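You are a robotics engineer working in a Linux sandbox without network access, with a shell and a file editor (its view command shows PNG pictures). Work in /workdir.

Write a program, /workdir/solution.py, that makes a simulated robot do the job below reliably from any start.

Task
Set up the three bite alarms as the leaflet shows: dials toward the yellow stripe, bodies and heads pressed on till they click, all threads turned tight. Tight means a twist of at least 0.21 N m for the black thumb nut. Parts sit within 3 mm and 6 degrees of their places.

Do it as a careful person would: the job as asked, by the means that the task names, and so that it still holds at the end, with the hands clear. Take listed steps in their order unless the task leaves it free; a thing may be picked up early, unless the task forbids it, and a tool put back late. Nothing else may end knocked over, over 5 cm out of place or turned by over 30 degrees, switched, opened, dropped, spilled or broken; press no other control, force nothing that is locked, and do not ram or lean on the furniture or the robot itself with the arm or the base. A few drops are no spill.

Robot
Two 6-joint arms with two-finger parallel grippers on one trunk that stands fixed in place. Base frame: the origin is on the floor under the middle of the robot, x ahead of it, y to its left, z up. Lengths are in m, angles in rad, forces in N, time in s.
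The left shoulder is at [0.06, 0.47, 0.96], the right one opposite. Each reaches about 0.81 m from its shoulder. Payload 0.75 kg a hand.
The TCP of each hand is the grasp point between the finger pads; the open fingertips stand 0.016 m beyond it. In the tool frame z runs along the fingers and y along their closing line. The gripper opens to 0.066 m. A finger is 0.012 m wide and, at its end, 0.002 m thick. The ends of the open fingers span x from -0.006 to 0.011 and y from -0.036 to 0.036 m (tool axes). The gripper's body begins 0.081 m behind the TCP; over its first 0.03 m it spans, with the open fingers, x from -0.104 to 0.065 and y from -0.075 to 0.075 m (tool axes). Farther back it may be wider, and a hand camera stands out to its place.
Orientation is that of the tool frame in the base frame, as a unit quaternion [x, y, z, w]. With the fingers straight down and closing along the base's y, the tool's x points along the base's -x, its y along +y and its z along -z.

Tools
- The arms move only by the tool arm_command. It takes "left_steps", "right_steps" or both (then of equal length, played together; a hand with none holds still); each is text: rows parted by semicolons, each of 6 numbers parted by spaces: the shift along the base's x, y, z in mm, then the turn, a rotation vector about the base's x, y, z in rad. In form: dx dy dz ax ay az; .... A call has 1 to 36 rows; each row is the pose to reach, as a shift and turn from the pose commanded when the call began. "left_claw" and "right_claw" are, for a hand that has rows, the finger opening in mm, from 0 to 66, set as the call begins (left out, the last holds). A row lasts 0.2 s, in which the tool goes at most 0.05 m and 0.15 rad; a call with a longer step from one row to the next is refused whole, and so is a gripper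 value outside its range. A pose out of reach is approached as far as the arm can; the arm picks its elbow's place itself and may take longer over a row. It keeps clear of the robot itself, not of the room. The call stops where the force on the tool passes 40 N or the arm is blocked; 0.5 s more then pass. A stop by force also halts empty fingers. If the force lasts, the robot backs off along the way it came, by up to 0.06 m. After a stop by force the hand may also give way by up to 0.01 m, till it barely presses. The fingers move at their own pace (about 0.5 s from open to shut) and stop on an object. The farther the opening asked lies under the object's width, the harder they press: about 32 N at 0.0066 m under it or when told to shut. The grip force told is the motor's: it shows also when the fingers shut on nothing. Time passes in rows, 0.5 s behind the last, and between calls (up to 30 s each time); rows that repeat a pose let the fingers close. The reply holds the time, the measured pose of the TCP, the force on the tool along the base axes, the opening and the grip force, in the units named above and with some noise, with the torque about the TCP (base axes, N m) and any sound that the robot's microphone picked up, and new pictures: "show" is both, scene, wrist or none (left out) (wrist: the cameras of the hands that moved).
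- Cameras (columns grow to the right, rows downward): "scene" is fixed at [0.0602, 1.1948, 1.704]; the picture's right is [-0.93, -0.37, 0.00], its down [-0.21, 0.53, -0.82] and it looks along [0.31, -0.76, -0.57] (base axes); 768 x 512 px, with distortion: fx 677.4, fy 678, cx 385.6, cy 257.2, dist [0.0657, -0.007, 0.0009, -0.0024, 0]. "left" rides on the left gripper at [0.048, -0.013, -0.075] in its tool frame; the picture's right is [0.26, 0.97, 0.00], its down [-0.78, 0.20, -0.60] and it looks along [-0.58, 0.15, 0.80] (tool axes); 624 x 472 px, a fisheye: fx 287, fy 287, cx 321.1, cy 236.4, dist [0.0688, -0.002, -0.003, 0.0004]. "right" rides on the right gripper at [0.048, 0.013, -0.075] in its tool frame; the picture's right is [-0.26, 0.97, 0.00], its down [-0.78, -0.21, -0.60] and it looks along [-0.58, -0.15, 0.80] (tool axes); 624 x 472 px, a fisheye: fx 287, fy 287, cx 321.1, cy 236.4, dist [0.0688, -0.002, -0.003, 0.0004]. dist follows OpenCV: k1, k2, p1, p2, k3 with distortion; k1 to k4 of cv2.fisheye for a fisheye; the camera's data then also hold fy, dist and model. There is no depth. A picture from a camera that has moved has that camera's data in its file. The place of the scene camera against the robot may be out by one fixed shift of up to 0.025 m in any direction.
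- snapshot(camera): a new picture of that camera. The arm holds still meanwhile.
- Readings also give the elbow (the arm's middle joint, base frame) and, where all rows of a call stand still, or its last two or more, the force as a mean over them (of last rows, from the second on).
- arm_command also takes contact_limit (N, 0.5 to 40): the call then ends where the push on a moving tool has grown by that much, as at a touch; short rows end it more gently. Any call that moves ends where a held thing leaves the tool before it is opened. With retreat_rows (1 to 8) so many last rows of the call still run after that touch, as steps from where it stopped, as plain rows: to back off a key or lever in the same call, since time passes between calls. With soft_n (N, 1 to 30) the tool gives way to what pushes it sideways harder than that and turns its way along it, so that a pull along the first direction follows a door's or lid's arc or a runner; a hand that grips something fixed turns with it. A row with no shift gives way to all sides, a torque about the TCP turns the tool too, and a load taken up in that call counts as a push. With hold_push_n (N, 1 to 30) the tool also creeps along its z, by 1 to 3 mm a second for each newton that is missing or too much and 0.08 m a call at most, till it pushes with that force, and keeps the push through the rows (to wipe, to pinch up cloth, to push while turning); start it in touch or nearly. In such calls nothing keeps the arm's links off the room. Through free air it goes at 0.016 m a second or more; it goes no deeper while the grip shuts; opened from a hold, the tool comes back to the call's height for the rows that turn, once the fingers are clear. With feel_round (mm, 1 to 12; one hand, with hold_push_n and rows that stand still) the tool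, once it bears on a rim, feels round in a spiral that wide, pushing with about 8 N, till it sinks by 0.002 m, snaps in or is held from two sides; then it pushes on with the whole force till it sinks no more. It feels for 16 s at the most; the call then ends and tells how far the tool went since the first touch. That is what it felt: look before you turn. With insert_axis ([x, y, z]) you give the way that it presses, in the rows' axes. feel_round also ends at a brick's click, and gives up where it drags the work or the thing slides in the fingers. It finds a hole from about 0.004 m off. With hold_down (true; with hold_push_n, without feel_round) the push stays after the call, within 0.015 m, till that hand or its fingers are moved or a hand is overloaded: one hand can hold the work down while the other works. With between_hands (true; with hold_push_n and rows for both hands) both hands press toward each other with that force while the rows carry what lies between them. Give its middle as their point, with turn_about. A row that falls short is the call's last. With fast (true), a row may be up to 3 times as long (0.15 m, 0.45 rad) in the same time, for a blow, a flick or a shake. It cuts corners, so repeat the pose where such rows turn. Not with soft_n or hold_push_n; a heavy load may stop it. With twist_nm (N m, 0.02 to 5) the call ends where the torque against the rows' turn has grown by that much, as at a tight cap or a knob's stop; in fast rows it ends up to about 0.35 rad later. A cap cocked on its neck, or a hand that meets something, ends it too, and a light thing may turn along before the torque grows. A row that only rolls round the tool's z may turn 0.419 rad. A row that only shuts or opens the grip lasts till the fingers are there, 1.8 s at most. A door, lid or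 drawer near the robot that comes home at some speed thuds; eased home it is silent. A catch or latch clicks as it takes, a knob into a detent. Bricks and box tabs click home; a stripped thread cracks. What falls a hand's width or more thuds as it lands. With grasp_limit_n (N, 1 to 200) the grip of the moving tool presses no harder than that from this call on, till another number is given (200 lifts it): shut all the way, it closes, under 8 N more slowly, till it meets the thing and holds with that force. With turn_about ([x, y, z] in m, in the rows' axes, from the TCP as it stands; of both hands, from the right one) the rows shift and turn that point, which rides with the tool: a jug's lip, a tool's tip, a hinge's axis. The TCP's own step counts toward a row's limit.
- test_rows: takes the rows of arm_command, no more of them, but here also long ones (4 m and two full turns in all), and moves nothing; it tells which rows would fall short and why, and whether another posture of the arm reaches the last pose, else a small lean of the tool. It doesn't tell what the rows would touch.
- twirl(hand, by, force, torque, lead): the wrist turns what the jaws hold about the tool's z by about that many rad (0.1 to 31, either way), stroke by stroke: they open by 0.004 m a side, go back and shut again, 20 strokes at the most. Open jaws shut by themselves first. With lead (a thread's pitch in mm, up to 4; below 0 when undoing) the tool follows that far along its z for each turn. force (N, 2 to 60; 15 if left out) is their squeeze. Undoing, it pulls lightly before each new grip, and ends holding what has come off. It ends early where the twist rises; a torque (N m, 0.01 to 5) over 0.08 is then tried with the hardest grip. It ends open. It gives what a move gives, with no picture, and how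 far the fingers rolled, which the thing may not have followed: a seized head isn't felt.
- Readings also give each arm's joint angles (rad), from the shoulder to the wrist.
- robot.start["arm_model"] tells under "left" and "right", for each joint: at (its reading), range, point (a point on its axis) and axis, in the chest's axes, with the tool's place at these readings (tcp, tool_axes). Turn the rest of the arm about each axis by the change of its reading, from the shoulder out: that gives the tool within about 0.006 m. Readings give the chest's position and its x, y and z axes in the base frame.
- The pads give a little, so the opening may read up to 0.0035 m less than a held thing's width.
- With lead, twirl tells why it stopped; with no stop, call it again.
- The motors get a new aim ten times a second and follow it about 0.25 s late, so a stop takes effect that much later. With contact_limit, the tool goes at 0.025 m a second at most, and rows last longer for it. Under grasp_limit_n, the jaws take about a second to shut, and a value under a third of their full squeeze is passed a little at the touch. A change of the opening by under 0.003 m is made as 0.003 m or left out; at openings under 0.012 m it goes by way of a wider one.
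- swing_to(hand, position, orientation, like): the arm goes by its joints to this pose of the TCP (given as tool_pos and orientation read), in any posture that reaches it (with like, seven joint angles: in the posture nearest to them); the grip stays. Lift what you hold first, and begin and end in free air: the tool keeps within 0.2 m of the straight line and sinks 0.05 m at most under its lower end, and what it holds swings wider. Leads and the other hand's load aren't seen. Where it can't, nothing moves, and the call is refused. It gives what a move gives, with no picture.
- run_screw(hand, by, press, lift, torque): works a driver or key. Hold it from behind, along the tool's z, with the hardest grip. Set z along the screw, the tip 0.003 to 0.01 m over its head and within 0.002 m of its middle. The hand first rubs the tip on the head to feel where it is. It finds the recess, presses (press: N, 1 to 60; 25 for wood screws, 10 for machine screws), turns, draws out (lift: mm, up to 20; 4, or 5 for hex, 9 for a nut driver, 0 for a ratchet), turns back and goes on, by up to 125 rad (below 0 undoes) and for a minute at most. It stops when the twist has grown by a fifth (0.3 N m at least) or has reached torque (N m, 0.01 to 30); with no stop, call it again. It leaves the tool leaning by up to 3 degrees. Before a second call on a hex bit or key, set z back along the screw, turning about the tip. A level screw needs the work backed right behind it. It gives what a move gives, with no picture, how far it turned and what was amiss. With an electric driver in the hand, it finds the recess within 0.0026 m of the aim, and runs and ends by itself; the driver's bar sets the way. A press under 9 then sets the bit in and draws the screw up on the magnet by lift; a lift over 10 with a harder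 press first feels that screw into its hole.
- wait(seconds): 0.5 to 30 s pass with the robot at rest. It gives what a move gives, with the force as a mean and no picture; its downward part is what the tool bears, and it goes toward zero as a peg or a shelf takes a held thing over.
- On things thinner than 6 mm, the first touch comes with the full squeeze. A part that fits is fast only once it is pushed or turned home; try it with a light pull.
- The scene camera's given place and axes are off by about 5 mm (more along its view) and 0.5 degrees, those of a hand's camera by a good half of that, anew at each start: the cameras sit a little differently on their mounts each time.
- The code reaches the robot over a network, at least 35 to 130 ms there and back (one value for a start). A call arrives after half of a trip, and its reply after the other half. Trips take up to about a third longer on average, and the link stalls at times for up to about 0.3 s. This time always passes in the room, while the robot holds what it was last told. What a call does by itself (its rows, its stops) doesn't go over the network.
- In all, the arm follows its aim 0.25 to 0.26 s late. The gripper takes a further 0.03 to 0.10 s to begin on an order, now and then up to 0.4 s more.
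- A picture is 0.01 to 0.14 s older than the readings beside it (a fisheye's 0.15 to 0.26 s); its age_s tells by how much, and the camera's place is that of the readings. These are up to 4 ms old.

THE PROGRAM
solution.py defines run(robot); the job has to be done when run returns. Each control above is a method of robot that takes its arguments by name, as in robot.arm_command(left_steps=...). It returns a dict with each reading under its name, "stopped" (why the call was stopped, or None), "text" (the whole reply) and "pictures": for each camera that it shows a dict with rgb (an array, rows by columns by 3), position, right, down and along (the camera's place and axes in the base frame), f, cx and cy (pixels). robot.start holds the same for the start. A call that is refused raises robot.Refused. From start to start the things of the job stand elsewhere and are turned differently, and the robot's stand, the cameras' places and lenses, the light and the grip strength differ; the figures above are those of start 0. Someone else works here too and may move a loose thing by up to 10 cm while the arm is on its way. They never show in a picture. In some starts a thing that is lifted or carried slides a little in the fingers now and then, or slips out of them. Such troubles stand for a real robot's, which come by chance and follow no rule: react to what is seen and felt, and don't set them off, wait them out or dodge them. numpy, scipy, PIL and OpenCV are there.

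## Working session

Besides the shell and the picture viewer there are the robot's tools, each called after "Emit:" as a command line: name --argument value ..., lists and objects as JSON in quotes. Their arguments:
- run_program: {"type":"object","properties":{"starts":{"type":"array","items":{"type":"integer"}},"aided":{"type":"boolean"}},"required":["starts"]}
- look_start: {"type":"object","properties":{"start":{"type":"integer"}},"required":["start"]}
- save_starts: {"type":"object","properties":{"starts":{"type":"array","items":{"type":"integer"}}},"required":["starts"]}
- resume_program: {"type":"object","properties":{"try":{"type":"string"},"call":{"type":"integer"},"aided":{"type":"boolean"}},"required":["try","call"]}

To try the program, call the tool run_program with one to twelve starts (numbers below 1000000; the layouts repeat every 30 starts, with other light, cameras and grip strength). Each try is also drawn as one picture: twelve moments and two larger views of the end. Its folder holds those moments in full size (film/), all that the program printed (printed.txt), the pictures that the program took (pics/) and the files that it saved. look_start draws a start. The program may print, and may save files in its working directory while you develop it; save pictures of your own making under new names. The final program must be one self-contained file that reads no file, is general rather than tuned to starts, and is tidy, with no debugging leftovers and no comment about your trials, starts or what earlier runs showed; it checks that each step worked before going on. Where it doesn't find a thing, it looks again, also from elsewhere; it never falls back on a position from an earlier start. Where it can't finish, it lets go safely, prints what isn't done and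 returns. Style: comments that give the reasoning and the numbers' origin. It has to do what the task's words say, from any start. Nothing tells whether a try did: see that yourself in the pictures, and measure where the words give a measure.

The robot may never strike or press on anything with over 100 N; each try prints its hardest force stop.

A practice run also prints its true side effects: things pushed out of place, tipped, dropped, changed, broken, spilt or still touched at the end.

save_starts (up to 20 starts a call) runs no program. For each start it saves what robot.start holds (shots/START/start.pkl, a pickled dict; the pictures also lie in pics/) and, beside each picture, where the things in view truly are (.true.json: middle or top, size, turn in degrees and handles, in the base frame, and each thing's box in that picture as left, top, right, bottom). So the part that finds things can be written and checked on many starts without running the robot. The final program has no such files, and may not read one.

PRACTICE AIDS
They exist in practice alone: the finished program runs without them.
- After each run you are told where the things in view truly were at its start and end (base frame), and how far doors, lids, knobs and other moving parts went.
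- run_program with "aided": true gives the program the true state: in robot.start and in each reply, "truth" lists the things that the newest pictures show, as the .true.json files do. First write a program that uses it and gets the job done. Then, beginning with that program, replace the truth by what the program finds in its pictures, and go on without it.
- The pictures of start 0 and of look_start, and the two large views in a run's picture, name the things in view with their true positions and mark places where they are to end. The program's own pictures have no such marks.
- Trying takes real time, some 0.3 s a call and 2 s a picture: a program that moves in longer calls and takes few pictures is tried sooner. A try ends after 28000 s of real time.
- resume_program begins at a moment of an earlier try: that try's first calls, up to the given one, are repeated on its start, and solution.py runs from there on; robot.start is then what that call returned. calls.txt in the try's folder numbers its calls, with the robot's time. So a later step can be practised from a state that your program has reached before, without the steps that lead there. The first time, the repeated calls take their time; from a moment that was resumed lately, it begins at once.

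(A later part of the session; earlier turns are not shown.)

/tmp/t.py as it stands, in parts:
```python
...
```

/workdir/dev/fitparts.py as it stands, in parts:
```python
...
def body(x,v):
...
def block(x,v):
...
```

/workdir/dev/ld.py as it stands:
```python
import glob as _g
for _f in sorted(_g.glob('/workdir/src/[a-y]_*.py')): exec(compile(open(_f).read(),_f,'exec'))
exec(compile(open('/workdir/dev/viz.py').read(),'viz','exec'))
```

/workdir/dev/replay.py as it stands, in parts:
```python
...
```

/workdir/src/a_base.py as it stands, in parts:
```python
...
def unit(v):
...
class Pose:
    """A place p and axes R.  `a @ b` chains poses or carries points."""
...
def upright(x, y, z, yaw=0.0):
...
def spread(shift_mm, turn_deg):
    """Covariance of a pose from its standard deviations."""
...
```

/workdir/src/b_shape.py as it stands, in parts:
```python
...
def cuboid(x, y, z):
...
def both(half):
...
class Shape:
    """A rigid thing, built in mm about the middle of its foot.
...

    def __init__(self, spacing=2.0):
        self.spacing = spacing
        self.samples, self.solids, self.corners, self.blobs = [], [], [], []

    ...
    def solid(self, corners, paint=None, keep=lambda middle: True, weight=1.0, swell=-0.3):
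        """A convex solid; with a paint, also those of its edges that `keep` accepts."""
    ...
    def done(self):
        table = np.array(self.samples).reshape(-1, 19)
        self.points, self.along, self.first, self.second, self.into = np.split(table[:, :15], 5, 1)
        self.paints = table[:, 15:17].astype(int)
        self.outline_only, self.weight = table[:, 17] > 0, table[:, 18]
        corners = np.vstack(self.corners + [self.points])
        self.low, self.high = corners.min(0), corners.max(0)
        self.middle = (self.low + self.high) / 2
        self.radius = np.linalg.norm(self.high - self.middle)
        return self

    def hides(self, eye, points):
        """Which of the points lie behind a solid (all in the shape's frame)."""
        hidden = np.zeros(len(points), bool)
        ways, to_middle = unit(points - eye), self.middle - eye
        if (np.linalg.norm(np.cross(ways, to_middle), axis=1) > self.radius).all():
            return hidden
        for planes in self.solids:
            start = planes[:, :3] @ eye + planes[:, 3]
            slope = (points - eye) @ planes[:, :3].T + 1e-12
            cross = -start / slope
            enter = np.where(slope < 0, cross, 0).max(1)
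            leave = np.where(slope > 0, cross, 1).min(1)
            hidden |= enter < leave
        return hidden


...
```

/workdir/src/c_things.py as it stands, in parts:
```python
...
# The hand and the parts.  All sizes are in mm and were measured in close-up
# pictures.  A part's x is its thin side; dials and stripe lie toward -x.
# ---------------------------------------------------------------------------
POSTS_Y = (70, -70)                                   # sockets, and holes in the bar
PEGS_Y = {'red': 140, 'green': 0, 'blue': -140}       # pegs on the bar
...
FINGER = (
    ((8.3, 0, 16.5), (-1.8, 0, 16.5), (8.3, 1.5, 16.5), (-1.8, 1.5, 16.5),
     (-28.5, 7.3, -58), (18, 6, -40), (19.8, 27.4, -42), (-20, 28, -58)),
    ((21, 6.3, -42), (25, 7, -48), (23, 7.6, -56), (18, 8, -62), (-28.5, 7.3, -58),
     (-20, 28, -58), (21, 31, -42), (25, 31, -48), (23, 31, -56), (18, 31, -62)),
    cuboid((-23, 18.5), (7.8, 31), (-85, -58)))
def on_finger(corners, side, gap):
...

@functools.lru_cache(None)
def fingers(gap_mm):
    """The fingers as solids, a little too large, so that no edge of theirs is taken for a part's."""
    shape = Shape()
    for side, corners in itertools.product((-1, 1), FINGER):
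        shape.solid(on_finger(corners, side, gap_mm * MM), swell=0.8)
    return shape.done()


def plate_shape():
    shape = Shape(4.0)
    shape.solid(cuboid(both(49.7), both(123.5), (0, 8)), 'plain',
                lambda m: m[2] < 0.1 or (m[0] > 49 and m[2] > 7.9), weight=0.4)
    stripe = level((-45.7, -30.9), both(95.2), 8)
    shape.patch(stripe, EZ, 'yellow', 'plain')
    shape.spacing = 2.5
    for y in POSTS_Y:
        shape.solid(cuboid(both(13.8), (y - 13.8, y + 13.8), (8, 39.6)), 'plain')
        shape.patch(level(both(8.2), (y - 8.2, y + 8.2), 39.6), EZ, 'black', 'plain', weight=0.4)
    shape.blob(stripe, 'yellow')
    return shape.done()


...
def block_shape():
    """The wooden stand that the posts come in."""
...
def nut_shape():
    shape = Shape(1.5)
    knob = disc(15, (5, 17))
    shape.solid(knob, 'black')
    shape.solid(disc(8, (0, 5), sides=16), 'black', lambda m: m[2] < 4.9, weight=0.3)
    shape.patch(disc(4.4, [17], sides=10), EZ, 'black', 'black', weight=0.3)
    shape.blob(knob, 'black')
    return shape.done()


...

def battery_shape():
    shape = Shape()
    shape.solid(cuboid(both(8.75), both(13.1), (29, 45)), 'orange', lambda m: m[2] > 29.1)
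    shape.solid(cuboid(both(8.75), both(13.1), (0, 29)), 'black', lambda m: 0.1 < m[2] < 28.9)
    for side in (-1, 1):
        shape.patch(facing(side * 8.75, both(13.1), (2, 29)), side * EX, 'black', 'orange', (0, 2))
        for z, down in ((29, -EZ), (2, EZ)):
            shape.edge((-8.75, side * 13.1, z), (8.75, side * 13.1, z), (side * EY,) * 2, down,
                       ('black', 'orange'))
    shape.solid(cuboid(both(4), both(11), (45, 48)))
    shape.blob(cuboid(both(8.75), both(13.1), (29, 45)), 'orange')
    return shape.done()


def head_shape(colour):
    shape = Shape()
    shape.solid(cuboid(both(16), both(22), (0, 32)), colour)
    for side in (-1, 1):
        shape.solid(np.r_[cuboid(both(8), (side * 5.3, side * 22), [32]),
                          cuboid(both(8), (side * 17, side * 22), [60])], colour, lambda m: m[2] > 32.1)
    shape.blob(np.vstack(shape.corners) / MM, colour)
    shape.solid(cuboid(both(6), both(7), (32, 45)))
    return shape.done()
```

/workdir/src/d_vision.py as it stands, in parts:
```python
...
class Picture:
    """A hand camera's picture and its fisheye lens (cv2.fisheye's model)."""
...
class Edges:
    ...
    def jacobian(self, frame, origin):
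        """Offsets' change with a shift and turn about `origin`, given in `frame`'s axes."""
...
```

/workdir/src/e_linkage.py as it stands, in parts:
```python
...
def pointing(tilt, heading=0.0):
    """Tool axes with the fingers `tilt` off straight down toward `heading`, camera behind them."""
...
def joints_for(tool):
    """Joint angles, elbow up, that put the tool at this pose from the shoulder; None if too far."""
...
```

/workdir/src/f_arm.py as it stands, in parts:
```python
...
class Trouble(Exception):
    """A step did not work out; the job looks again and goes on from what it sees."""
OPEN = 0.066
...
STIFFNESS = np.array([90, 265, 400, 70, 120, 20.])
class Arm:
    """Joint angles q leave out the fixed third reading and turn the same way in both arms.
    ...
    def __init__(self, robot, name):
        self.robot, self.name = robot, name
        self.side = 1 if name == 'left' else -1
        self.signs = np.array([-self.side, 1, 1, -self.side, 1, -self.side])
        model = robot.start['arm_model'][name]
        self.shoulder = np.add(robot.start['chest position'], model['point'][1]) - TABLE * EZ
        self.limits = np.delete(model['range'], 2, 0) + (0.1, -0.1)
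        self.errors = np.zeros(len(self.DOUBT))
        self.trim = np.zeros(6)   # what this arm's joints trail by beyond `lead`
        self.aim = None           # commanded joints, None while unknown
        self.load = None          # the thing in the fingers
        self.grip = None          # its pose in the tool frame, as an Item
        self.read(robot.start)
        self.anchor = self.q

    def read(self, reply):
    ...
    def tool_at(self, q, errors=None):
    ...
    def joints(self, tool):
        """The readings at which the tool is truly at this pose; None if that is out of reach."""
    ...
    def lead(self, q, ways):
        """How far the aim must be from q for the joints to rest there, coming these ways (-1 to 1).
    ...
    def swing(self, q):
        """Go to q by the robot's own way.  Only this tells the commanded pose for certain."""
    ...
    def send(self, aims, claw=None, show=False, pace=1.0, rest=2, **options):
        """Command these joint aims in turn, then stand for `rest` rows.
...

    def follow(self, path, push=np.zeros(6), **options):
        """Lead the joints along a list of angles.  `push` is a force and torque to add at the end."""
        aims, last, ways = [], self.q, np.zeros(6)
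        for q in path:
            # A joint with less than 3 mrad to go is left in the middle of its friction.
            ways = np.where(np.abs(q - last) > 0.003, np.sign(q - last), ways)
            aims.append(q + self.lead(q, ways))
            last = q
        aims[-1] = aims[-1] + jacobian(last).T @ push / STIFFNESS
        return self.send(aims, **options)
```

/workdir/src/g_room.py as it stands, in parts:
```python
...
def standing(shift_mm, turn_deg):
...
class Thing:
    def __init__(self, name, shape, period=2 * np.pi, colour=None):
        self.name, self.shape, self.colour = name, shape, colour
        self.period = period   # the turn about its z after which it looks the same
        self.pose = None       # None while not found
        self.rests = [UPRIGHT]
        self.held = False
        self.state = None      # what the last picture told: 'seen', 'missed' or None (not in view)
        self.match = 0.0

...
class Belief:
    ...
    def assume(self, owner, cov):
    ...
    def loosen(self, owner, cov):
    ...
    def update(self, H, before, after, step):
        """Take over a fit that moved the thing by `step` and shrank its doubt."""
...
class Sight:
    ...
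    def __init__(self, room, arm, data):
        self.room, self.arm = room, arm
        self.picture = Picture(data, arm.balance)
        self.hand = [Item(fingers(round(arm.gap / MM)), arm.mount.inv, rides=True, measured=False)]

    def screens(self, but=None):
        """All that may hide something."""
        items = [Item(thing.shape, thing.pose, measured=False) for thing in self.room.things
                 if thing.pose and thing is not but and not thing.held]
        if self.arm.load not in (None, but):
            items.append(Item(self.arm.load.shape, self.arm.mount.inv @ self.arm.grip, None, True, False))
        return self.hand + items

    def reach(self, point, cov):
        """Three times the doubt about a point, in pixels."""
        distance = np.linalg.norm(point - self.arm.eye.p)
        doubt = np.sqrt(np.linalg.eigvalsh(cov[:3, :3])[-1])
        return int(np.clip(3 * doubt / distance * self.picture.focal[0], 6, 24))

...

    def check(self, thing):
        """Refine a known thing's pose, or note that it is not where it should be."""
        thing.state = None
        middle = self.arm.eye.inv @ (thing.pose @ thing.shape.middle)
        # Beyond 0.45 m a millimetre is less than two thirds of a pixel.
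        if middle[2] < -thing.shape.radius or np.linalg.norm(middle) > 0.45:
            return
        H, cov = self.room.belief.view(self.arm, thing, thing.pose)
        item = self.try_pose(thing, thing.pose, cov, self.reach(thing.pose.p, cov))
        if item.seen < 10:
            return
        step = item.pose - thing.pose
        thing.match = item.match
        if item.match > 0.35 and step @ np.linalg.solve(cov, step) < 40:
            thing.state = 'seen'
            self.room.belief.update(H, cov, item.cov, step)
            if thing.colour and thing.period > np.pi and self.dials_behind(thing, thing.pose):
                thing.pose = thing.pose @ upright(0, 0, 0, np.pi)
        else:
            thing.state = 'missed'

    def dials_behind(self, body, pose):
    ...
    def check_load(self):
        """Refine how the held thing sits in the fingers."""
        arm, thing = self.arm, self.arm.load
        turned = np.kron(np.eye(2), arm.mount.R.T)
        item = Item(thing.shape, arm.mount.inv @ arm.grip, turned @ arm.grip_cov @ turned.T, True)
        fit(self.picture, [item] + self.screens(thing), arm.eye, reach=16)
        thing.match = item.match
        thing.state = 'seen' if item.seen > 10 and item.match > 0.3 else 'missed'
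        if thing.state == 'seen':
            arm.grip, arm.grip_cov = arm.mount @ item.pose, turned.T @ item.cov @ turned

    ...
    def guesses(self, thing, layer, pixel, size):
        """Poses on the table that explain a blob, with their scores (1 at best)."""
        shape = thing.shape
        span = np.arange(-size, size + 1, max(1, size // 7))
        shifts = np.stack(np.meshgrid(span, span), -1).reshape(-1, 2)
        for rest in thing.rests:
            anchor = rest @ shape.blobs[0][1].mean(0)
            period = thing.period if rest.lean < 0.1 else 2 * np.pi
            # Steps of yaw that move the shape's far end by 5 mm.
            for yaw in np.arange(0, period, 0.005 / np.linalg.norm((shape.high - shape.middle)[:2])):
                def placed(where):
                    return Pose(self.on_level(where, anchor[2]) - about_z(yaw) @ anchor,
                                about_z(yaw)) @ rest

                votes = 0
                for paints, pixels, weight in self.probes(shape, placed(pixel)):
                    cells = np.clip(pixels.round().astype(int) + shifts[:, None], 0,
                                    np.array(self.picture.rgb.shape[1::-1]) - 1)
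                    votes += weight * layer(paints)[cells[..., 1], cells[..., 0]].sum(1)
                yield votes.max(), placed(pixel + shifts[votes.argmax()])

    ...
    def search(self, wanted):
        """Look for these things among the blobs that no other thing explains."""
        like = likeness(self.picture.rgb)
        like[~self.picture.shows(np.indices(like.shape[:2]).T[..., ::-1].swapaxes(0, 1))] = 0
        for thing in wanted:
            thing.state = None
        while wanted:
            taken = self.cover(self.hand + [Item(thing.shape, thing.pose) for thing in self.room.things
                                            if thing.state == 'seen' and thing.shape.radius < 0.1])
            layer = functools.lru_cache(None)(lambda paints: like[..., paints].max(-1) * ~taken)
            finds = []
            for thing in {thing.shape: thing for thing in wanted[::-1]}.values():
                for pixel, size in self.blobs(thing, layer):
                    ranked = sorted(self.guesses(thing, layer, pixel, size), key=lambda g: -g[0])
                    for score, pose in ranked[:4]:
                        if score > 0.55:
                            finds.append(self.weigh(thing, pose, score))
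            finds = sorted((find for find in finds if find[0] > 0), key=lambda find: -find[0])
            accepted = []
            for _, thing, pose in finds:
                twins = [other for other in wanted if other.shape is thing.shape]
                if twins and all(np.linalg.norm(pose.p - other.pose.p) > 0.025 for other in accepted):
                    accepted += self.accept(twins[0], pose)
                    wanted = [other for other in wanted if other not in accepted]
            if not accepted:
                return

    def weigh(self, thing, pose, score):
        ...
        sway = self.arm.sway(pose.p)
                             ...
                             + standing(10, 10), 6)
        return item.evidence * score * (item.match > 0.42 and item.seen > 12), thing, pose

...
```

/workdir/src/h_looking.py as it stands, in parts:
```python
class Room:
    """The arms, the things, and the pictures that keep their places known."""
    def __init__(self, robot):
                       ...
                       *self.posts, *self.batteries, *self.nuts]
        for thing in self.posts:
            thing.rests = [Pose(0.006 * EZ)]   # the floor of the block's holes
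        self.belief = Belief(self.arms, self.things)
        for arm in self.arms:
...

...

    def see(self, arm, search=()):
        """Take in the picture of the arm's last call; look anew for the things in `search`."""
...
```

```bash
cd /workdir; python - <<'E'
s=open('/workdir/src/g_room.py').read()
s=s.replace("self.arm.eye","self.eye").replace("self.screens(thing), arm.eye, reach=16","self.screens(thing), self.eye, reach=16")
s=s.replace("        self.picture = Picture(data, arm.balance)\n","        self.picture, self.eye = Picture(data, arm.balance), arm.eye\n")
s=s.replace("            self.room.belief.update(H, cov, item.cov, step)\n","            self.room.belief.update(H, cov, item.cov, step)\n            self.eye = self.arm.eye\n")
s=s.replace("span = np.arange(-size, size + 1, max(1, size // 7))","span = np.arange(-size, size + 1, max(2, size // 7))")
s=s.replace("if score > 0.55:","if score > 0.6:")
s=s.replace("return item.evidence * score * (item.match > 0.42 and item.seen > 12), thing, pose","return item.evidence * score * (item.match * score > thing.shape.merit and item.seen > 12), thing, pose")
s=s.replace("if item.match > 0.35 and step","if item.match > 0.38 and step")
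open('/workdir/src/g_room.py','w').write(s)
s=open('/workdir/src/b_shape.py').read()
s=s.replace('''    def __init__(self, spacing=2.0):
        self.spacing = spacing
''','''    def __init__(self, spacing=2.0, merit=0.45):
        self.spacing = spacing   # mm between samples
        self.merit = merit       # least product of paint score and edge match for a first find
''')
open('/workdir/src/b_shape.py','w').write(s)
s=open('/workdir/src/c_things.py').read()
s=s.replace("    shape = Shape(1.5)\n","    shape = Shape(1.5, merit=0.58)   # any dark spot looks a little like a nut\n")
s=s.replace("def battery_shape():\n    shape = Shape()\n","def battery_shape():\n    shape = Shape(merit=0.37)   # its orange stands out little from the wood\n")
s=s.replace("def head_shape(colour):\n    shape = Shape()\n","def head_shape(colour):\n    shape = Shape(merit=0.52)\n")
open('/workdir/src/c_things.py','w').write(s)
E
python /tmp/t.py 3 5 8 13 14 20 | cut -c1-420
```

```text
/002_left 3.7s ppla:s78 bbar:s68 nnut:s86
/003_left 1.5s ppla:s82 bbar:s68 rbod:s59 gbod:s57 bbod:s67 ghea:s80 bhea:s81
/005_left 0.4s rbod:s58 gbod:s62 bbod:s64 rhea:s79 bhea:s80
/006_left 0.2s ppla:s66 bbar:s75 rbod:s79 gbod:s66 bbod:s53 rhea:s60 ghea:s81 bhea:s75
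009_right 0.4s bbat:s51 bbat:s53 bbat:s52 nnut:s83 nnut:s95
010_right 0.5s ppos:s74 bbat:s69 bbat:s55 nnut:s76 nnut:s85
011_right 0.4s ppla:s90 bbar:s81 ppos:s71 ppos:s77 bbat:s68 bbat:s50 bbat:s47 nnut:s93 nnut:s90
plate [591.    46.25   0.07] -0.1; bar [ 0. -3.] -0; red body [ 0. -1.] -0; green body [1. 0.] -0; blue body [ 1. -4.] -1; red head [2. 0.] 0; green head [ 4. -2.] -1; blue head [ 1. -3.] -0; post [ 2. -6.] -1; post [ 0. -5.] -1; battery [ 0. -6.] 0; battery [ 0. -5.] 1; battery [ 1. -6.] -0; nut [ 0. -4.] -1; nut [ 0. -6.] -2; 
/002_left 3.3s ppla:s61 bbar:s67 rbod:s75 bbod:s60 bhea:s81 nnut:s81
/003_left 0.8s ppla:s74 bbar:s82 rbod:s77 gbod:s71 bbod:s87 rhea:s78 ghea:s86 bhea:s85
/005_left 0.2s gbod:s66 bbod:s64 rhea:s83 bhea:s82
/006_left 0.2s ppla:s48 gbod:s81 rhea:s63 ghea:s83 bhea:s75
009_right 0.3s nnut:s80
010_right 0.4s bbat:s44 bbat:s68
011_right 0.4s ppla:s72 bbar:m61 ppos:s65 ppos:s71 bbat:s52 bbat:s63 nnut:s89
plate [596.15  73.88  -0.06] -0.5; bar [ 4. -2.] -1; red body [6. 1.] -0; green body [8. 1.] -0; blue body [ 7. -0.] 0; red head [9. 2.] -1; green head [ 9. -2.] 0; blue head [ 8. -1.] -0; post [ 7. -4.] 32; post [ 8. -3.] -1; battery [ 7. -5.] -0; battery [ 3. -3.] 0; battery [ 3. -5.] -2; nut [ 4. -1.] -2; MISSING nut

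/002_left 3.8s ppla:s83 bbar:s66 rbod:s66 bbod:s66 rhea:s79
/003_left 1.0s ppla:s90 bbar:s72 rbod:s78 gbod:s64 bbod:s69 rhea:s81 ghea:s84 bhea:s88
/005_left 0.2s gbod:s59 bbod:s66 rhea:s78 ghea:s81 bhea:s87
/006_left 0.2s ppla:s70 bbar:s72 gbod:s83 bbod:s87 rhea:s71 ghea:s73 bhea:s82
009_right 0.3s bbat:s58 nnut:s92
010_right 0.4s bbat:s65 bbat:s58 bbat:s74 nnut:s92
011_right 0.4s ppla:s88 bbar:s77 ppos:s71 ppos:s72 bbat:s59 bbat:s53 bbat:s45 nnut:s87
plate [593.57  50.57  -0.01] -0.1; bar [3. 0.] -0; red body [2. 2.] 0; green body [3. 4.] -0; blue body [3. 2.] -0; red head [3. 3.] -1; green head [4. 1.] 0; blue head [5. 2.] -1; post [ 4. -3.] -4; post [ 4. -1.] -2; battery [ 3. -4.] -1; battery [ 4. -2.] -1; battery [ 3. -3.] -0; nut [ 4. -1.] 0; MISSING nut

/002_left 6.9s ppla:s76 rbod:s67 bbod:s61 ghea:s69
/003_left 3.9s ppla:s80 bbar:s65 rbod:s78 gbod:s66 bbod:s72 rhea:s68 ghea:s70 bhea:s83
/005_left 0.2s rbod:s76 gbod:s71 bbod:s55 rhea:s74 ghea:s80 bhea:s84
/006_left 0.2s ppla:s67 bbar:s73 rhea:s54 ghea:s71 bhea:s73
009_right 0.4s bbat:s64 bbat:s51
010_right 0.4s bbat:s87 bbat:s55
011_right 0.4s ppla:s85 bbar:s68 ppos:s74 ppos:s78 bbat:s61 bbat:s56 bbat:s55
plate [596.3  103.93  -0.02] 0.3; bar [6. 4.] 0; red body [4. 4.] -179; green body [2. 6.] -0; blue body [3. 4.] 1; red head [4. 6.] 1; green head [5. 5.] -1; blue head [4. 6.] -0; post [7. 3.] -1; post [7. 3.] -1; battery [8. 2.] -0; battery [7. 2.] 2; battery [7. 3.] 1; MISSING nut
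MISSING nut

/002_left 4.7s ppla:s87 bbar:s77 rbod:s85 bbod:s80 bbat:s50 nnut:s85 nnut:s78
/003_left 1.0s ppla:s89 bbar:s84 rbod:s72 gbod:s67 rhea:s81 ghea:s81
/005_left 0.1s gbod:s66 rhea:s89 ghea:s94
/006_left 0.3s ppla:s74 gbod:s87 rhea:s74 ghea:s86 bhea:s87
009_right 0.4s ppos:s83 bbat:s55 bbat:s62 bbat:s54 nnut:s83 nnut:s75
010_right 0.2s ppos:s75 bbat:s67 bbat:s66 bbat:s69
011_right 0.3s ppla:s91 bbar:s73 ppos:s76 ppos:s77 bbat:s57 bbat:s54 bbat:s51 nnut:s89 nnut:s51
plate [593.81  54.17   0.07] -0.2; bar [4. 4.] -0; red body [3. 5.] -0; green body [5. 6.] -0; blue body [3. 4.] -180; red head [5. 5.] 0; green head [5. 4.] -1; blue head [5. 5.] 0; post [5. 3.] -0; post [4. 3.] -2; battery [5. 4.] -0; battery [4. 3.] -1; battery [4. 3.] -1; nut [4. 4.] 1; nut [4. 3.] 2; 
/002_left 3.6s ppla:s80 bbar:s61 rbod:s69 bbod:s64 nnut:s74
/003_left 0.8s ppla:s77 bbar:s69 rbod:s59 gbod:s64 bbod:s59 rhea:s66 ghea:s81
/005_left 0.3s rbod:s56 gbod:s60 bbod:s77 rhea:s83 ghea:s77 bhea:s86
/006_left 0.2s ppla:s64 bbar:s74 gbod:s75 bbod:s76 rhea:s62 ghea:s76 bhea:s85
009_right 0.4s bbat:s50 bbat:s54 nnut:s86
010_right 0.3s ppos:s77 bbat:s64 bbat:s50 nnut:s68
011_right 0.3s ppla:s88 bbar:s79 ppos:s49 ppos:s70 bbat:s39 bbat:s62 nnut:s88
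plate [595.85  52.06   0.1 ] -0.3; bar [6. 2.] -0; red body [6. 4.] 0; green body [7. 6.] -0; blue body [7. 3.] -0; red head [8. 4.] -0; green head [7. 1.] 0; blue head [9. 4.] -1; post [6. 1.] 0; post [5. 2.] -3; battery [7. 0.] -1; battery [7. 0.] -1; battery [6. 1.] 1; nut [6. 2.] 2; MISSING nut
```

```bash
cd /workdir; python - <<'E'
s=open('/workdir/src/f_arm.py').read()
a=s.index("    def follow(self, path")
s=s[:a]+'''    def follow(self, path, push=None, **options):
        """Lead the joints along a list of angles.  `push` is a force and torque to add at the end."""
        aims, last, ways = [], self.q, np.zeros(6)
        for q in path:
            # A joint with less than 3 mrad to go is left in the middle of its friction.
            now = np.where(np.abs(q - last) > 0.003, np.sign(q - last), ways)
            if (now != ways)[1:3].any():
                # Take up the big joints' friction first, or the small ones would run ahead.
                aims.append(last + self.lead(last, now))
            aims.append(q + self.lead(q, now))
            before, last, ways = last, q, now
        if push is not None:
            aims.append(aims[-1] + jacobian(last).T @ push / STIFFNESS)
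        self.send(aims, **options)
        if push is None and not self.reply['stopped']:
            # Every call ends about 3 mrad off at random; only what is beyond that is learned fast.
            short = (last - self.q) * (np.abs(last - before) > 0.003)
            self.trim += np.clip(0.6 * short - 0.5 * np.clip(short, -0.006, 0.006), -0.01, 0.01)

    def line(self, goal):
        """Joint angles every 15 mm along the straight way to a tool pose."""
        start = self.tool
        way = goal - start
        count = int(max(np.linalg.norm(way[:3]) / 0.015, np.linalg.norm(way[3:]) / 0.1)) + 1
        path = [self.joints(start + way * (i + 1) / count) for i in range(count)]
        if path[-1] is None:
            raise Trouble('out of reach')
        return [q for q in path if q is not None]

    def go(self, goal, **options):
        self.follow(self.line(goal), **options)

    def set_claw(self, gap, rows=3, **options):
        """Work the fingers with the joints at rest in the middle of their friction."""
        self.send([self.q + self.lead(self.q, 0)], claw=gap, rest=rows, **options)
'''
s=s.replace("        self.grip = None          # its pose in the tool frame, as an Item\n","        self.grip = None          # its pose in the tool frame\n        self.grip_cov = None\n")
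open('/workdir/src/f_arm.py','w').write(s)
s=open('/workdir/src/b_shape.py').read()
s=s.replace('''    def hides(self, eye, points):''','''    def distance(self, points):
        """The least distance of the points from the solids (a little less near corners)."""
        return min((points @ planes[:, :3].T + planes[:, 3]).max(1).min() for planes in self.solids)

    def hides(self, eye, points):''')
s=s.replace('''        self.radius = np.linalg.norm(self.high - self.middle)
''','''        self.radius = np.linalg.norm(self.high - self.middle)
        # Corners and edge points, about one every 5 mm, to test for touching.
        self.cloud = corners[np.unique((corners / 0.005).round(), axis=0, return_index=True)[1]]
''')
open('/workdir/src/b_shape.py','w').write(s)
s=open('/workdir/src/c_things.py').read()
s=s.replace('''def plate_shape():''','''@functools.lru_cache(None)
def hand(gap_mm):
    """All that rides with the tool: fingers, camera, the gripper's body as given, and the wrist."""
    shape = Shape()
    for side, corners in itertools.product((-1, 1), FINGER):
        shape.solid(on_finger(corners, side, gap_mm * MM), swell=0)
    shape.solid(cuboid((30, 66), both(33), (-81, -68)), swell=0)
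    shape.solid(cuboid((-104, 65), both(75), (-111, -81)), swell=0)
    shape.solid(cuboid((-104, 50), both(50), (-230, -111)), swell=0)
    return shape.done()


def plate_shape():''')
open('/workdir/src/c_things.py','w').write(s)
s=open('/workdir/src/g_room.py').read()
s=s.replace('''        step = item.pose - thing.pose
        thing.match = item.match
        if item.match > 0.38 and step @ np.linalg.solve(cov, step) < 40:
''','''        step = item.pose - thing.pose
        thing.match = item.match
        surprise = step @ np.linalg.solve(cov, step)
        if item.match > 0.55 and surprise > 30 and again:
            # Plainly there, but not quite where it was: it or the arm has given way.
            self.room.belief.loosen(thing, standing(4, 3) * (thing is not self.room.plate))
            self.room.belief.loosen(self.arm, np.diag(Arm.DOUBT ** 2 * (np.arange(21) > 14)) * 4)
            self.check(thing, False)
        elif item.match > 0.38 and surprise < 40:
''').replace("def check(self, thing):","def check(self, thing, again=True):")
open('/workdir/src/g_room.py','w').write(s)
E
cat > src/i_planning.py <<'E'
# ---------------------------------------------------------------------------
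# Planning: which hand takes a thing how, and by which way it travels
# ---------------------------------------------------------------------------

PINCH = np.array([3, 0, 10]) * MM   # where the fingertips bear, in the tool frame


class Grasp:
    """The tool's pose in a thing's frame, and the thing's width between the fingers."""

    def __init__(self, height, width, heading, tilt):
        self.pose = Pose(height * MM * EZ, pointing(tilt * DEG, heading * DEG)) @ Pose(-PINCH)
        self.width, self.tilt, self.height, self.heading = width * MM, tilt, height, heading
        self.opening = min(self.width + 0.022, OPEN)


def grasps(heights, widths):
    """Grasps at these heights (mm), with the width (mm) for each heading (degrees)."""
    return [Grasp(height, width, heading, tilt) for height in heights
            for heading, width in widths.items() for tilt in range(10, 71, 5)]


def shortfall(value, good):
    return max(0.0, 1 - value / good) ** 2


class Space:
    """The free room for an arm's hand, as the things stand now."""

    def __init__(self, room, arm, without=()):
        self.arm = arm
        things = [thing for thing in room.things + [room.block]
                  if thing.pose and not thing.held and thing not in without]
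        self.points = np.vstack([thing.pose @ thing.shape.cloud for thing in things] + [[9, 9, 9]])

    def clearance(self, tool, gap, load=None):
        """Distance of the hand from the things; with a load, also of that and from the table."""
        near = self.points[np.linalg.norm(self.points - tool @ (0, 0, -0.08), axis=1) < 0.28]
        shape = hand(round(gap / MM))
        # The fingertips may come right down to the table.
        least = (tool @ shape.cloud[shape.cloud[:, 2] < 0])[:, 2].min()
        if len(near):
            least = min(least, shape.distance(tool.inv @ near))
        if load:
            pose = tool @ self.arm.grip
            least = min(least, (pose @ load.shape.cloud)[:, 2].min(),
                        load.shape.distance(pose.inv @ self.points))
        return least

    def strain(self, tool):
        """A cost for holding this pose: high near a straight elbow or wrist, endless beyond."""
        q = self.arm.joints(tool)
        # Nearer to straight than this, the robot's own solver falls short of the rows.
        if q is None or q[2] - CRANK < 0.3 or q[4] < 0.3:
            return np.inf
        return 6 * shortfall(q[2] - CRANK, 0.8) + 3 * shortfall(q[4], 0.8) + 0.1 * q[3] ** 2

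    def cost(self, pose, grasp, rise):
        """What it costs to take or leave a thing at `pose`, with a straight way `rise` above it."""
        tool = pose @ grasp.pose
        cost = max(self.strain(tool), self.strain(tool + rise * EZ))
        for where in (tool, backed(tool), tool + rise * EZ):
            if cost < np.inf:
                clearance = self.clearance(where, grasp.opening)
                cost += 2 * shortfall(clearance, 0.02) if clearance > 0.004 else np.inf
        return cost if self.strain(backed(tool)) < np.inf else np.inf

    def route(self, goal, gap):
        """Joint angles to pass on the way to the angles `goal`, 15 mm clear of everything."""
        arm = self.arm
        ends = [arm.tool, arm.tool_at(goal)]
        leeway = [self.clearance(end, gap, arm.load) for end in ends]

        @functools.lru_cache(None)
        def margin(a, b):
            """By how much the straight joint move keeps its distance; near the ends less will do."""
            a, b = np.array(a), np.array(b)
            count = int(np.abs(b - a).max() / 0.04) + 2
            tools = [arm.tool_at(q) for q in np.linspace(a, b, count)]
            return min(self.clearance(tool, gap, arm.load) - min(
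                0.015, *(room - 0.002 + 0.15 * np.linalg.norm(tool.p - end.p)
                         for room, end in zip(leeway, ends))) for tool in tools)

        def detours(end, q):
            inward = unit((arm.shoulder - end.p) * (1, 1, 0))
            for up, back in ((0.04, 0), (0.02, 0.05), (0.08, 0.03), (0.03, 0.12), (0.14, 0.08),
                             (0.12, 0.2), (0.22, 0.15)):
                if self.strain(end + (up * EZ + back * inward)) < np.inf:
                    yield tuple(arm.joints(end + (up * EZ + back * inward)))
            yield tuple(q)

        routes = sorted(([tuple(arm.q), a, b, tuple(goal)] for a in detours(ends[0], arm.q)
                         for b in detours(ends[1], goal)),
                        key=lambda route: np.linalg.norm(np.diff(route, axis=0), axis=1).sum())
        for route in routes:
            if all(margin(*leg) >= 0 for leg in ((route[0:2]), route[2:4], route[1:3])):
                return [np.array(b) for a, b in zip(route, route[1:]) if a != b]
        raise Trouble('no free way')


def backed(tool):
    """Where the open hand stands before a grasp and after letting go: 45 mm back along its fingers."""
    return tool @ Pose(-0.045 * EZ)


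def options(room, thing, pose, rise, arms=None):
    """(cost, arm, grasp) for each way to hold the thing at this pose, the cheapest first."""
    found = []
    for arm in arms or room.arms:
        space = Space(room, arm, [thing])
        found += [(space.cost(pose, grasp, rise), arm, grasp) for grasp in thing.grasps]
    return sorted((option for option in found if option[0] < np.inf), key=lambda option: option[0])


def plan(room, thing, places, rise):
    """The next carry toward one of `places`: (cost, arm, grasp, place, whether that is the last).

    No hand reaches both the far parts and all of the stand, and a grasp steep enough to get
    between other parts is too steep for the stand.  The thing is then put down on the way.
    """
    takes = options(room, thing, thing.pose, thing.lift)
    leaves = sorted(((cost, arm, grasp, place) for place in places
                     for cost, arm, grasp in options(room, thing, place, rise)), key=lambda o: o[0])
    # Placing needs the better posture, so it counts twice.
    plans = [(first + 2 * last, arm, grasp, place, True) for first, arm, grasp in takes
             for last, other, same, place in leaves if other is arm and same is grasp]
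    if takes and leaves and min([p[0] for p in plans] + [np.inf]) > takes[0][0] + 2 * leaves[0][0] + 3:
        spaces = {arm: Space(room, arm, [thing]) for arm in room.arms}
        for spot in free_spots(spaces[room.arms[0]], thing):
            first, arm, grasp = min(((cost + spaces[arm].cost(spot, grasp, 0.03), arm, grasp)
                                     for cost, arm, grasp in varied(takes)), key=lambda o: o[0])
            last = min(2 * cost + spaces[arm].cost(spot, grasp, 0.03)
                       for cost, arm, grasp, _ in varied(leaves))
            plans.append((first + last + 3, arm, grasp, spot, False))
    best = min(plans, key=lambda p: p[0], default=[np.inf])
    if best[0] == np.inf:
        raise Trouble('no way to take the %s to its place' % thing.name)
    return best


def varied(found):
    """The cheapest two options of each arm and heading."""
    kinds = {}
    for option in found:
        kinds.setdefault((option[1], option[2].heading), []).append(option)
    return [option for same in list(kinds.values())[:4] for option in same[:2]]


def free_spots(space, thing):
    """Poses on the table between the arms, with room for a hand around them."""
    for x, y in itertools.product((0.33, 0.38, 0.43, 0.48), np.arange(-0.2, 0.25, 0.05)):
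        if np.linalg.norm(space.points[:, :2] - (x, y), axis=1).min() > thing.shape.radius / 2 + 0.03:
            for yaw in (-25, 0, 25):
                yield upright(x, y, 0, yaw * DEG)
E
cat > src/j_skills.py <<'E'
# ---------------------------------------------------------------------------
# Handling: looking round, taking, carrying and putting down
# ---------------------------------------------------------------------------

# Where an arm looks from: x and y (toward its own side) of the TCP, its height, and the tilt.
# Together the pictures cover all that the arm can reach, and each spot from two sides.
VIEWS = ((0.40, 0.05, 0.22, 12), (0.42, 0.24, 0.21, 10), (0.33, 0.20, 0.20, 0), (0.42, 0.44, 0.21, 10),
         (0.54, 0.34, 0.21, 12), (0.31, 0.42, 0.20, 0), (0.53, 0.17, 0.23, 28), (0.55, 0.52, 0.22, 12))
REST = (0.30, 0.52, 0.28, 10)


class Hands:
    def __init__(self, robot):
        self.room = Room(robot)
        self.arms = self.room.arms
        for arm in self.arms:
            arm.swing(self.posture(arm, REST))
        self.busy = None   # the arm that is away from its rest

    @staticmethod
    def posture(arm, view):
        x, y, z, tilt = view
        return joints_for(Pose(np.array([x, arm.side * y, z]) - arm.shoulder, pointing(tilt * DEG)))

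    def travel(self, arm, q, gap=None, **options):
        """Take the arm to the joint angles q, clear of the things, with the other one at rest."""
        if self.busy not in (None, arm):
            self.park(self.busy)
        self.busy = arm
        gap = arm.gap if gap is None or arm.load else gap
        arm.follow(Space(self.room, arm).route(q, max(gap, arm.gap)),
                   claw=None if arm.load else gap, **options)

    def park(self, arm):
        self.travel(arm, self.posture(arm, REST), rest=0)
        self.busy = None

    def survey(self):
        """Look from place after place until everything has been found."""
        room = self.room
        for views in (VIEWS[:4], VIEWS[4:]):
            for arm in sorted(self.arms, key=lambda arm: arm is not self.busy):
                for view in views:
                    if any(not thing.pose for thing in room.things):
                        self.travel(arm, self.posture(arm, view), OPEN, show=True)
                        room.see(arm, [t for t in room.things if not t.pose or t.state == 'missed'])
        room.place_block()

    def steer(self, arm, goal, point, within, tries=5):
        """Move and look until a point of the tool frame is within (mm along x, y, z; degrees) of
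        where it would be with the tool at `goal()`.  Returns whether it got there."""
        for attempt in range(tries + 1):
            off = (goal() @ Pose(point)) - (arm.tool @ Pose(point))
            if (np.abs(np.r_[off[:3] / MM, np.linalg.norm(off[3:]) / DEG]) < within).all():
                return True
            if attempt < tries:
                arm.go(goal(), show=True)
                self.room.see(arm)
        return False

    def take(self, arm, thing, grasp):
        room = self.room

        def goal():
            return thing.pose @ grasp.pose

        self.travel(arm, arm.joints(backed(goal())), OPEN, show=True)
        room.see(arm, [thing])
        if thing.state != 'seen':
            raise Trouble('the %s is not where it was' % thing.name)
        arm.go(goal(), claw=grasp.opening, show=True)
        room.see(arm)
        self.steer(arm, goal, PINCH, (1.5, 2.5, 2, 2.5), 3)
        arm.set_claw(0, 5)
        # The pads give, so the opening reads up to 3.5 mm under the width.
        if not -0.005 < arm.gap - grasp.width < 0.002:
            arm.set_claw(grasp.opening)
            arm.go(backed(arm.tool))
            raise Trouble('the fingers missed the %s' % thing.name)
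        # The fingers centre the thing and square it up to their pads.
        slip = (arm.tool.inv @ thing.pose @ grasp.pose) - Pose()
        arm.grip = (Pose() + slip * (1, 0, 1, 0, 1, 0)) @ grasp.pose.inv
        arm.load, arm.grip_cov, thing.held = thing, spread(2, 3), True
        arm.go(arm.tool + thing.lift * EZ, show=True)
        room.see(arm)

    def let_go(self, arm, width):
        thing = arm.load
        thing.pose, thing.held, arm.load = arm.tool @ arm.grip, False, None
        self.room.belief.assume(thing, spread(2, 2))
        arm.set_claw(width + 0.016)
        arm.go(backed(arm.tool), show=True)
        self.room.see(arm)
E
python - <<'E'
s=open('/workdir/src/h_looking.py').read()
s=s.replace('''        for thing in self.posts:
            thing.rests = [Pose(0.006 * EZ)]   # the floor of the block's holes
''','''        self.block = Thing('block', block_shape())
        for thing in self.posts:
            thing.rests = [Pose(0.006 * EZ)]   # the floor of the block's holes
            thing.grasps, thing.lift = grasps((60, 85), dict.fromkeys((0, 90, 180, -90), 16)), 0.04
        self.bar.grasps = grasps([21], {0: 10.5})   # by its middle peg
        for thing in self.nuts:
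            thing.grasps = grasps([12.5], dict.fromkeys(range(-75, 76, 15), 30))
        for thing in self.bodies.values():
            thing.grasps = grasps((40, 52), {0: 44, 180: 44})
        for thing in self.batteries:
            thing.grasps = grasps([38], {0: 26.2, 180: 26.2, 90: 17.5, -90: 17.5})
        for thing in self.heads.values():
            thing.grasps = grasps([22], {0: 44, 180: 44, 90: 32, -90: 32}) + grasps([46], {0: 44, 180: 44})
''')
s=s.replace('''    def see(self, arm''','''    def place_block(self):
        """The block shows too little against the table; it lies under the two posts, square to them."""
        a, b = sorted(self.posts, key=lambda post: post.pose.p[1])
        x, y, _ = b.pose.p - a.pose.p
        self.block.pose = upright(*(a.pose.p + b.pose.p)[:2] / 2, 0, math.atan2(-x, y))
        for post in self.posts:
            post.pose = Pose(post.pose.p, self.block.pose.R)
            self.belief.loosen(post, spread(0.5, 1))

    def see(self, arm''')
open('/workdir/src/h_looking.py','w').write(s)
s=open('/workdir/src/g_room.py').read()
s=s.replace("        self.held = False\n","        self.grasps, self.lift = [], 0.03   # ways to take it, and how far it then goes straight up\n        self.held = False\n")
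s=s.replace("for thing in self.room.things\n                 if thing.pose and thing is not but","for thing in self.room.things + [self.room.block]\n                 if thing.pose and thing is not but")
open('/workdir/src/g_room.py','w').write(s)
E
cat > dev/build.py <<'E'
import glob
def build():
    return '\n\n'.join(open(f).read() for f in sorted(glob.glob('/workdir/src/[a-z]_*.py')))
if __name__=='__main__': open('/workdir/dev/prog.py','w').write(build())
E
cat > dev/harness.py <<'E'
"""Dev wrapper: counts calls, logs every call and every look, saves checkpoints."""
import pickle, copy, time, io, sys, traceback, os
import numpy as np
import prog
from prog import *
np.set_printoptions(suppress=True,linewidth=200,precision=1)
class Link:
    Refused=Exception
    def __init__(s,robot,n=0): s.r,s.n,s.start,s.calls=robot,n,robot.start,[];s.Refused=getattr(robot,'Refused',Exception)
    def __getattr__(s,name):
        if name.startswith('__'): raise AttributeError(name)
        def call(**k):
            r=getattr(s.r,name)(**k);s.n+=1
            s.calls.append(dict(n=s.n,name=name,k=k,r={a:b for a,b in r.items() if a!='pictures'}));s.last=r
            if r['stopped']: note('STOP',r['stopped'][:150])
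            if 'reach' in r['text']: note('REACH',r['text'][-200:])
            return r
        return call
    def __reduce__(s): return (type(None),())
LINK=None;LOOKS=[];NOTES=[]
def note(*a):
    t='%3d '%LINK.n+' '.join(str(x) for x in a);NOTES.append(t)
    with open('notes.txt','a') as f: f.write(t+'\n')
prog.note=note
def mm(v): return np.r_[v[:3]*1000,np.degrees(v[3:])].round(1)
_see=Room.see
def see(room,arm,*a,**k):
    s=_see(room,arm,*a,**k)
    LOOKS.append(dict(n=LINK.n,arm=arm.name,eye=arm.eye,tool=arm.tool,mount=arm.mount,gap=arm.gap,balance=arm.balance,q=arm.q,errors=arm.errors.copy(),
        load=room.things.index(arm.load) if arm.load else None,grip=arm.grip,block=room.block.pose,
        things=[(t.name,t.pose,t.held,t.state,t.match) for t in room.things]))
    return s
Room.see=see
def checkpoint(job,name):
    keep=[a.reply for a in job.arms]
    for a in job.arms: a.reply={k:v for k,v in a.reply.items() if k!='pictures'}
    pickle.dump((LINK.n,job),open('cp_%03d_%s.pkl'%(LINK.n,name.replace(' ','_')),'wb'))
    for a,r in zip(job.arms,keep): a.reply=r
def begin(robot,cp=None):
    global LINK
    LINK=Link(robot)
    if not cp: return LINK,None
    LINK.n,job=pickle.load(open(cp,'rb'))
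    job.room.robot=LINK
    for a in job.arms: a.robot=LINK
    fresh=Room.__new__(Room)
    _m=Room.mount_camera;Room.mount_camera=lambda *a:None
    class R: start=pickle.load(open('/workdir/shots/0/start.pkl','rb'))
    fresh.__init__(R);Room.mount_camera=_m
    for a,b in zip(job.room.things+[job.room.block],fresh.things+[fresh.block]):
        for k,v in vars(b).items():
            if k in('shape','grasps') or not hasattr(a,k): setattr(a,k,v)
    return LINK,job
def end():
    pickle.dump(dict(looks=LOOKS,calls=LINK.calls),open('log.pkl','wb'))
def main(robot,body,cp=None):
    link,job=begin(robot,cp)
    try: body(link,job)
    except Exception: note(traceback.format_exc());print(traceback.format_exc()[-600:])
    end()
E
cat > dev/fakesim.py <<'E'
"""Planner test on true layouts, no robot."""
import sys,glob,json,pickle,time
sys.path.insert(0,'/workdir/dev')
from prog import *
import prog
def layout(n):
    T={}
    for f in glob.glob(f'/workdir/shots/{n}/pics/*.true.json'):
        for x in json.load(open(f))['things']: T[(x['name'],tuple(x['centre']))]=x
    class R: start=pickle.load(open(f'/workdir/shots/{n}/start.pkl','rb'))
    Room.mount_camera=lambda *a:None
    room=Room(R);T=list(T.values())
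    dy=0.05*(n%30 in(13,15));room.plate.pose=upright(.59,.05+dy,0)
    for t,y in zip(room.posts,(-.218,-.282)): t.pose=upright(.61,y+dy,.006)
    for t in room.things:
        if t.pose: continue
        c=[x for x in T if all(w in x['name'] for w in t.name.split())]
        if c: T.remove(c[0]);t.pose=upright(*c[0]['centre'][:2],0,(c[0]['yaw']+90)*DEG)
    room.place_block()
    return room
E
python dev/build.py; cat > /tmp/t5.py <<'E'
exec(open('/workdir/dev/fakesim.py').read())
for n in map(int,sys.argv[1:]):
    room=layout(n);P=room.plate.pose;out=[]
    def job(things,places,rise):
        for hop in range(4):
            t0=time.time();c=[]
            for t in things:
                try: c.append((plan(room,t,places,rise),t))
                except Trouble as e: pass
            if not c: out.append('%s FAIL'%things[0].name);things[0].pose=places[0];return things[0]
            (cost,arm,g,place,last),t=min(c,key=lambda x:x[0][0]);things=[t]
            out.append('%s %s h%d t%d z%d c%.1f%s'%(t.name,arm.name[0],g.heading,g.tilt,g.height,cost,'' if last else ' >(%.2f,%.2f,%.0f)'%(*place.p[:2],place.yaw/DEG)));t.pose=place
            if last: return t
    t0=time.time()
    L=list(room.posts)
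    for y in POSTS_Y: L.remove(job(L,[P@upright(0,y*MM,.008,k*np.pi/2) for k in range(4)],.04))
    B=P@Pose((0,0,.108));job([room.bar],[B],.036)
    L=[t for t in room.nuts if t.pose]
    for y in POSTS_Y[:len(L)]: L.remove(job(L,[B@upright(0,y*MM,.014,k) for k in(-.6,0,.6)],.022))
    for c,y in PEGS_Y.items():
        if room.bodies[c].pose: job([room.bodies[c]],[B@Pose((0,y*MM,.014))],.022)
    L=[t for t in room.batteries if t.pose]
    for c,y in list(PEGS_Y.items())[:len(L)]: L.remove(job(L,[B@Pose((0,y*MM,.014+.035))],.04))
    for c,y in PEGS_Y.items():
        if room.heads[c].pose: job([room.heads[c]],[B@Pose((0,y*MM,.076))],.014)
    print(n,'%.0fs'%(time.time()-t0),'; '.join(out))
E
python /tmp/t5.py 0 13
```

```text
0 13s post r h0 t15 z85 c3.1 >(0.33,0.05,25); post l h180 t30 z85 c0.1; post r h90 t65 z85 c0.6; bar l h0 t50 z21 c0.5; nut l h0 t40 z12 c1.0; nut r h75 t50 z12 c2.4; red body l h0 t20 z52 c0.7; green body l h0 t55 z52 c0.7; blue body l h180 t10 z52 c3.2 >(0.38,0.05,0); blue body r h0 t40 z40 c0.2; battery FAIL; battery FAIL; battery FAIL; red head l h0 t25 z46 c0.7; green head l h0 t65 z46 c2.3; blue head l h-90 t10 z22 c3.2 >(0.33,-0.00,-25); blue head r h0 t50 z46 c0.2
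13 16s post r h0 t20 z85 c3.0 >(0.38,-0.00,25); post l h-90 t20 z85 c0.0; post r h0 t25 z60 c3.4 >(0.33,0.05,25); post l h180 t60 z85 c0.4; bar l h0 t35 z21 c0.6; nut l h-45 t35 z12 c1.1; nut r h30 t50 z12 c4.0; red body l h0 t15 z52 c0.8; green body l h0 t10 z52 c3.7 >(0.33,-0.00,25); green body l h0 t40 z52 c0.1; blue body l h180 t10 z52 c3.4 >(0.33,0.05,0); blue body r h0 t60 z52 c0.4; battery FAIL; battery FAIL; battery FAIL; red head l h0 t20 z46 c0.7; green head l h0 t50 z46 c1.8; blue head l h-90 t15 z22 c3.4 >(0.33,-0.05,-25); blue head r h0 t65 z46 c0.4
```

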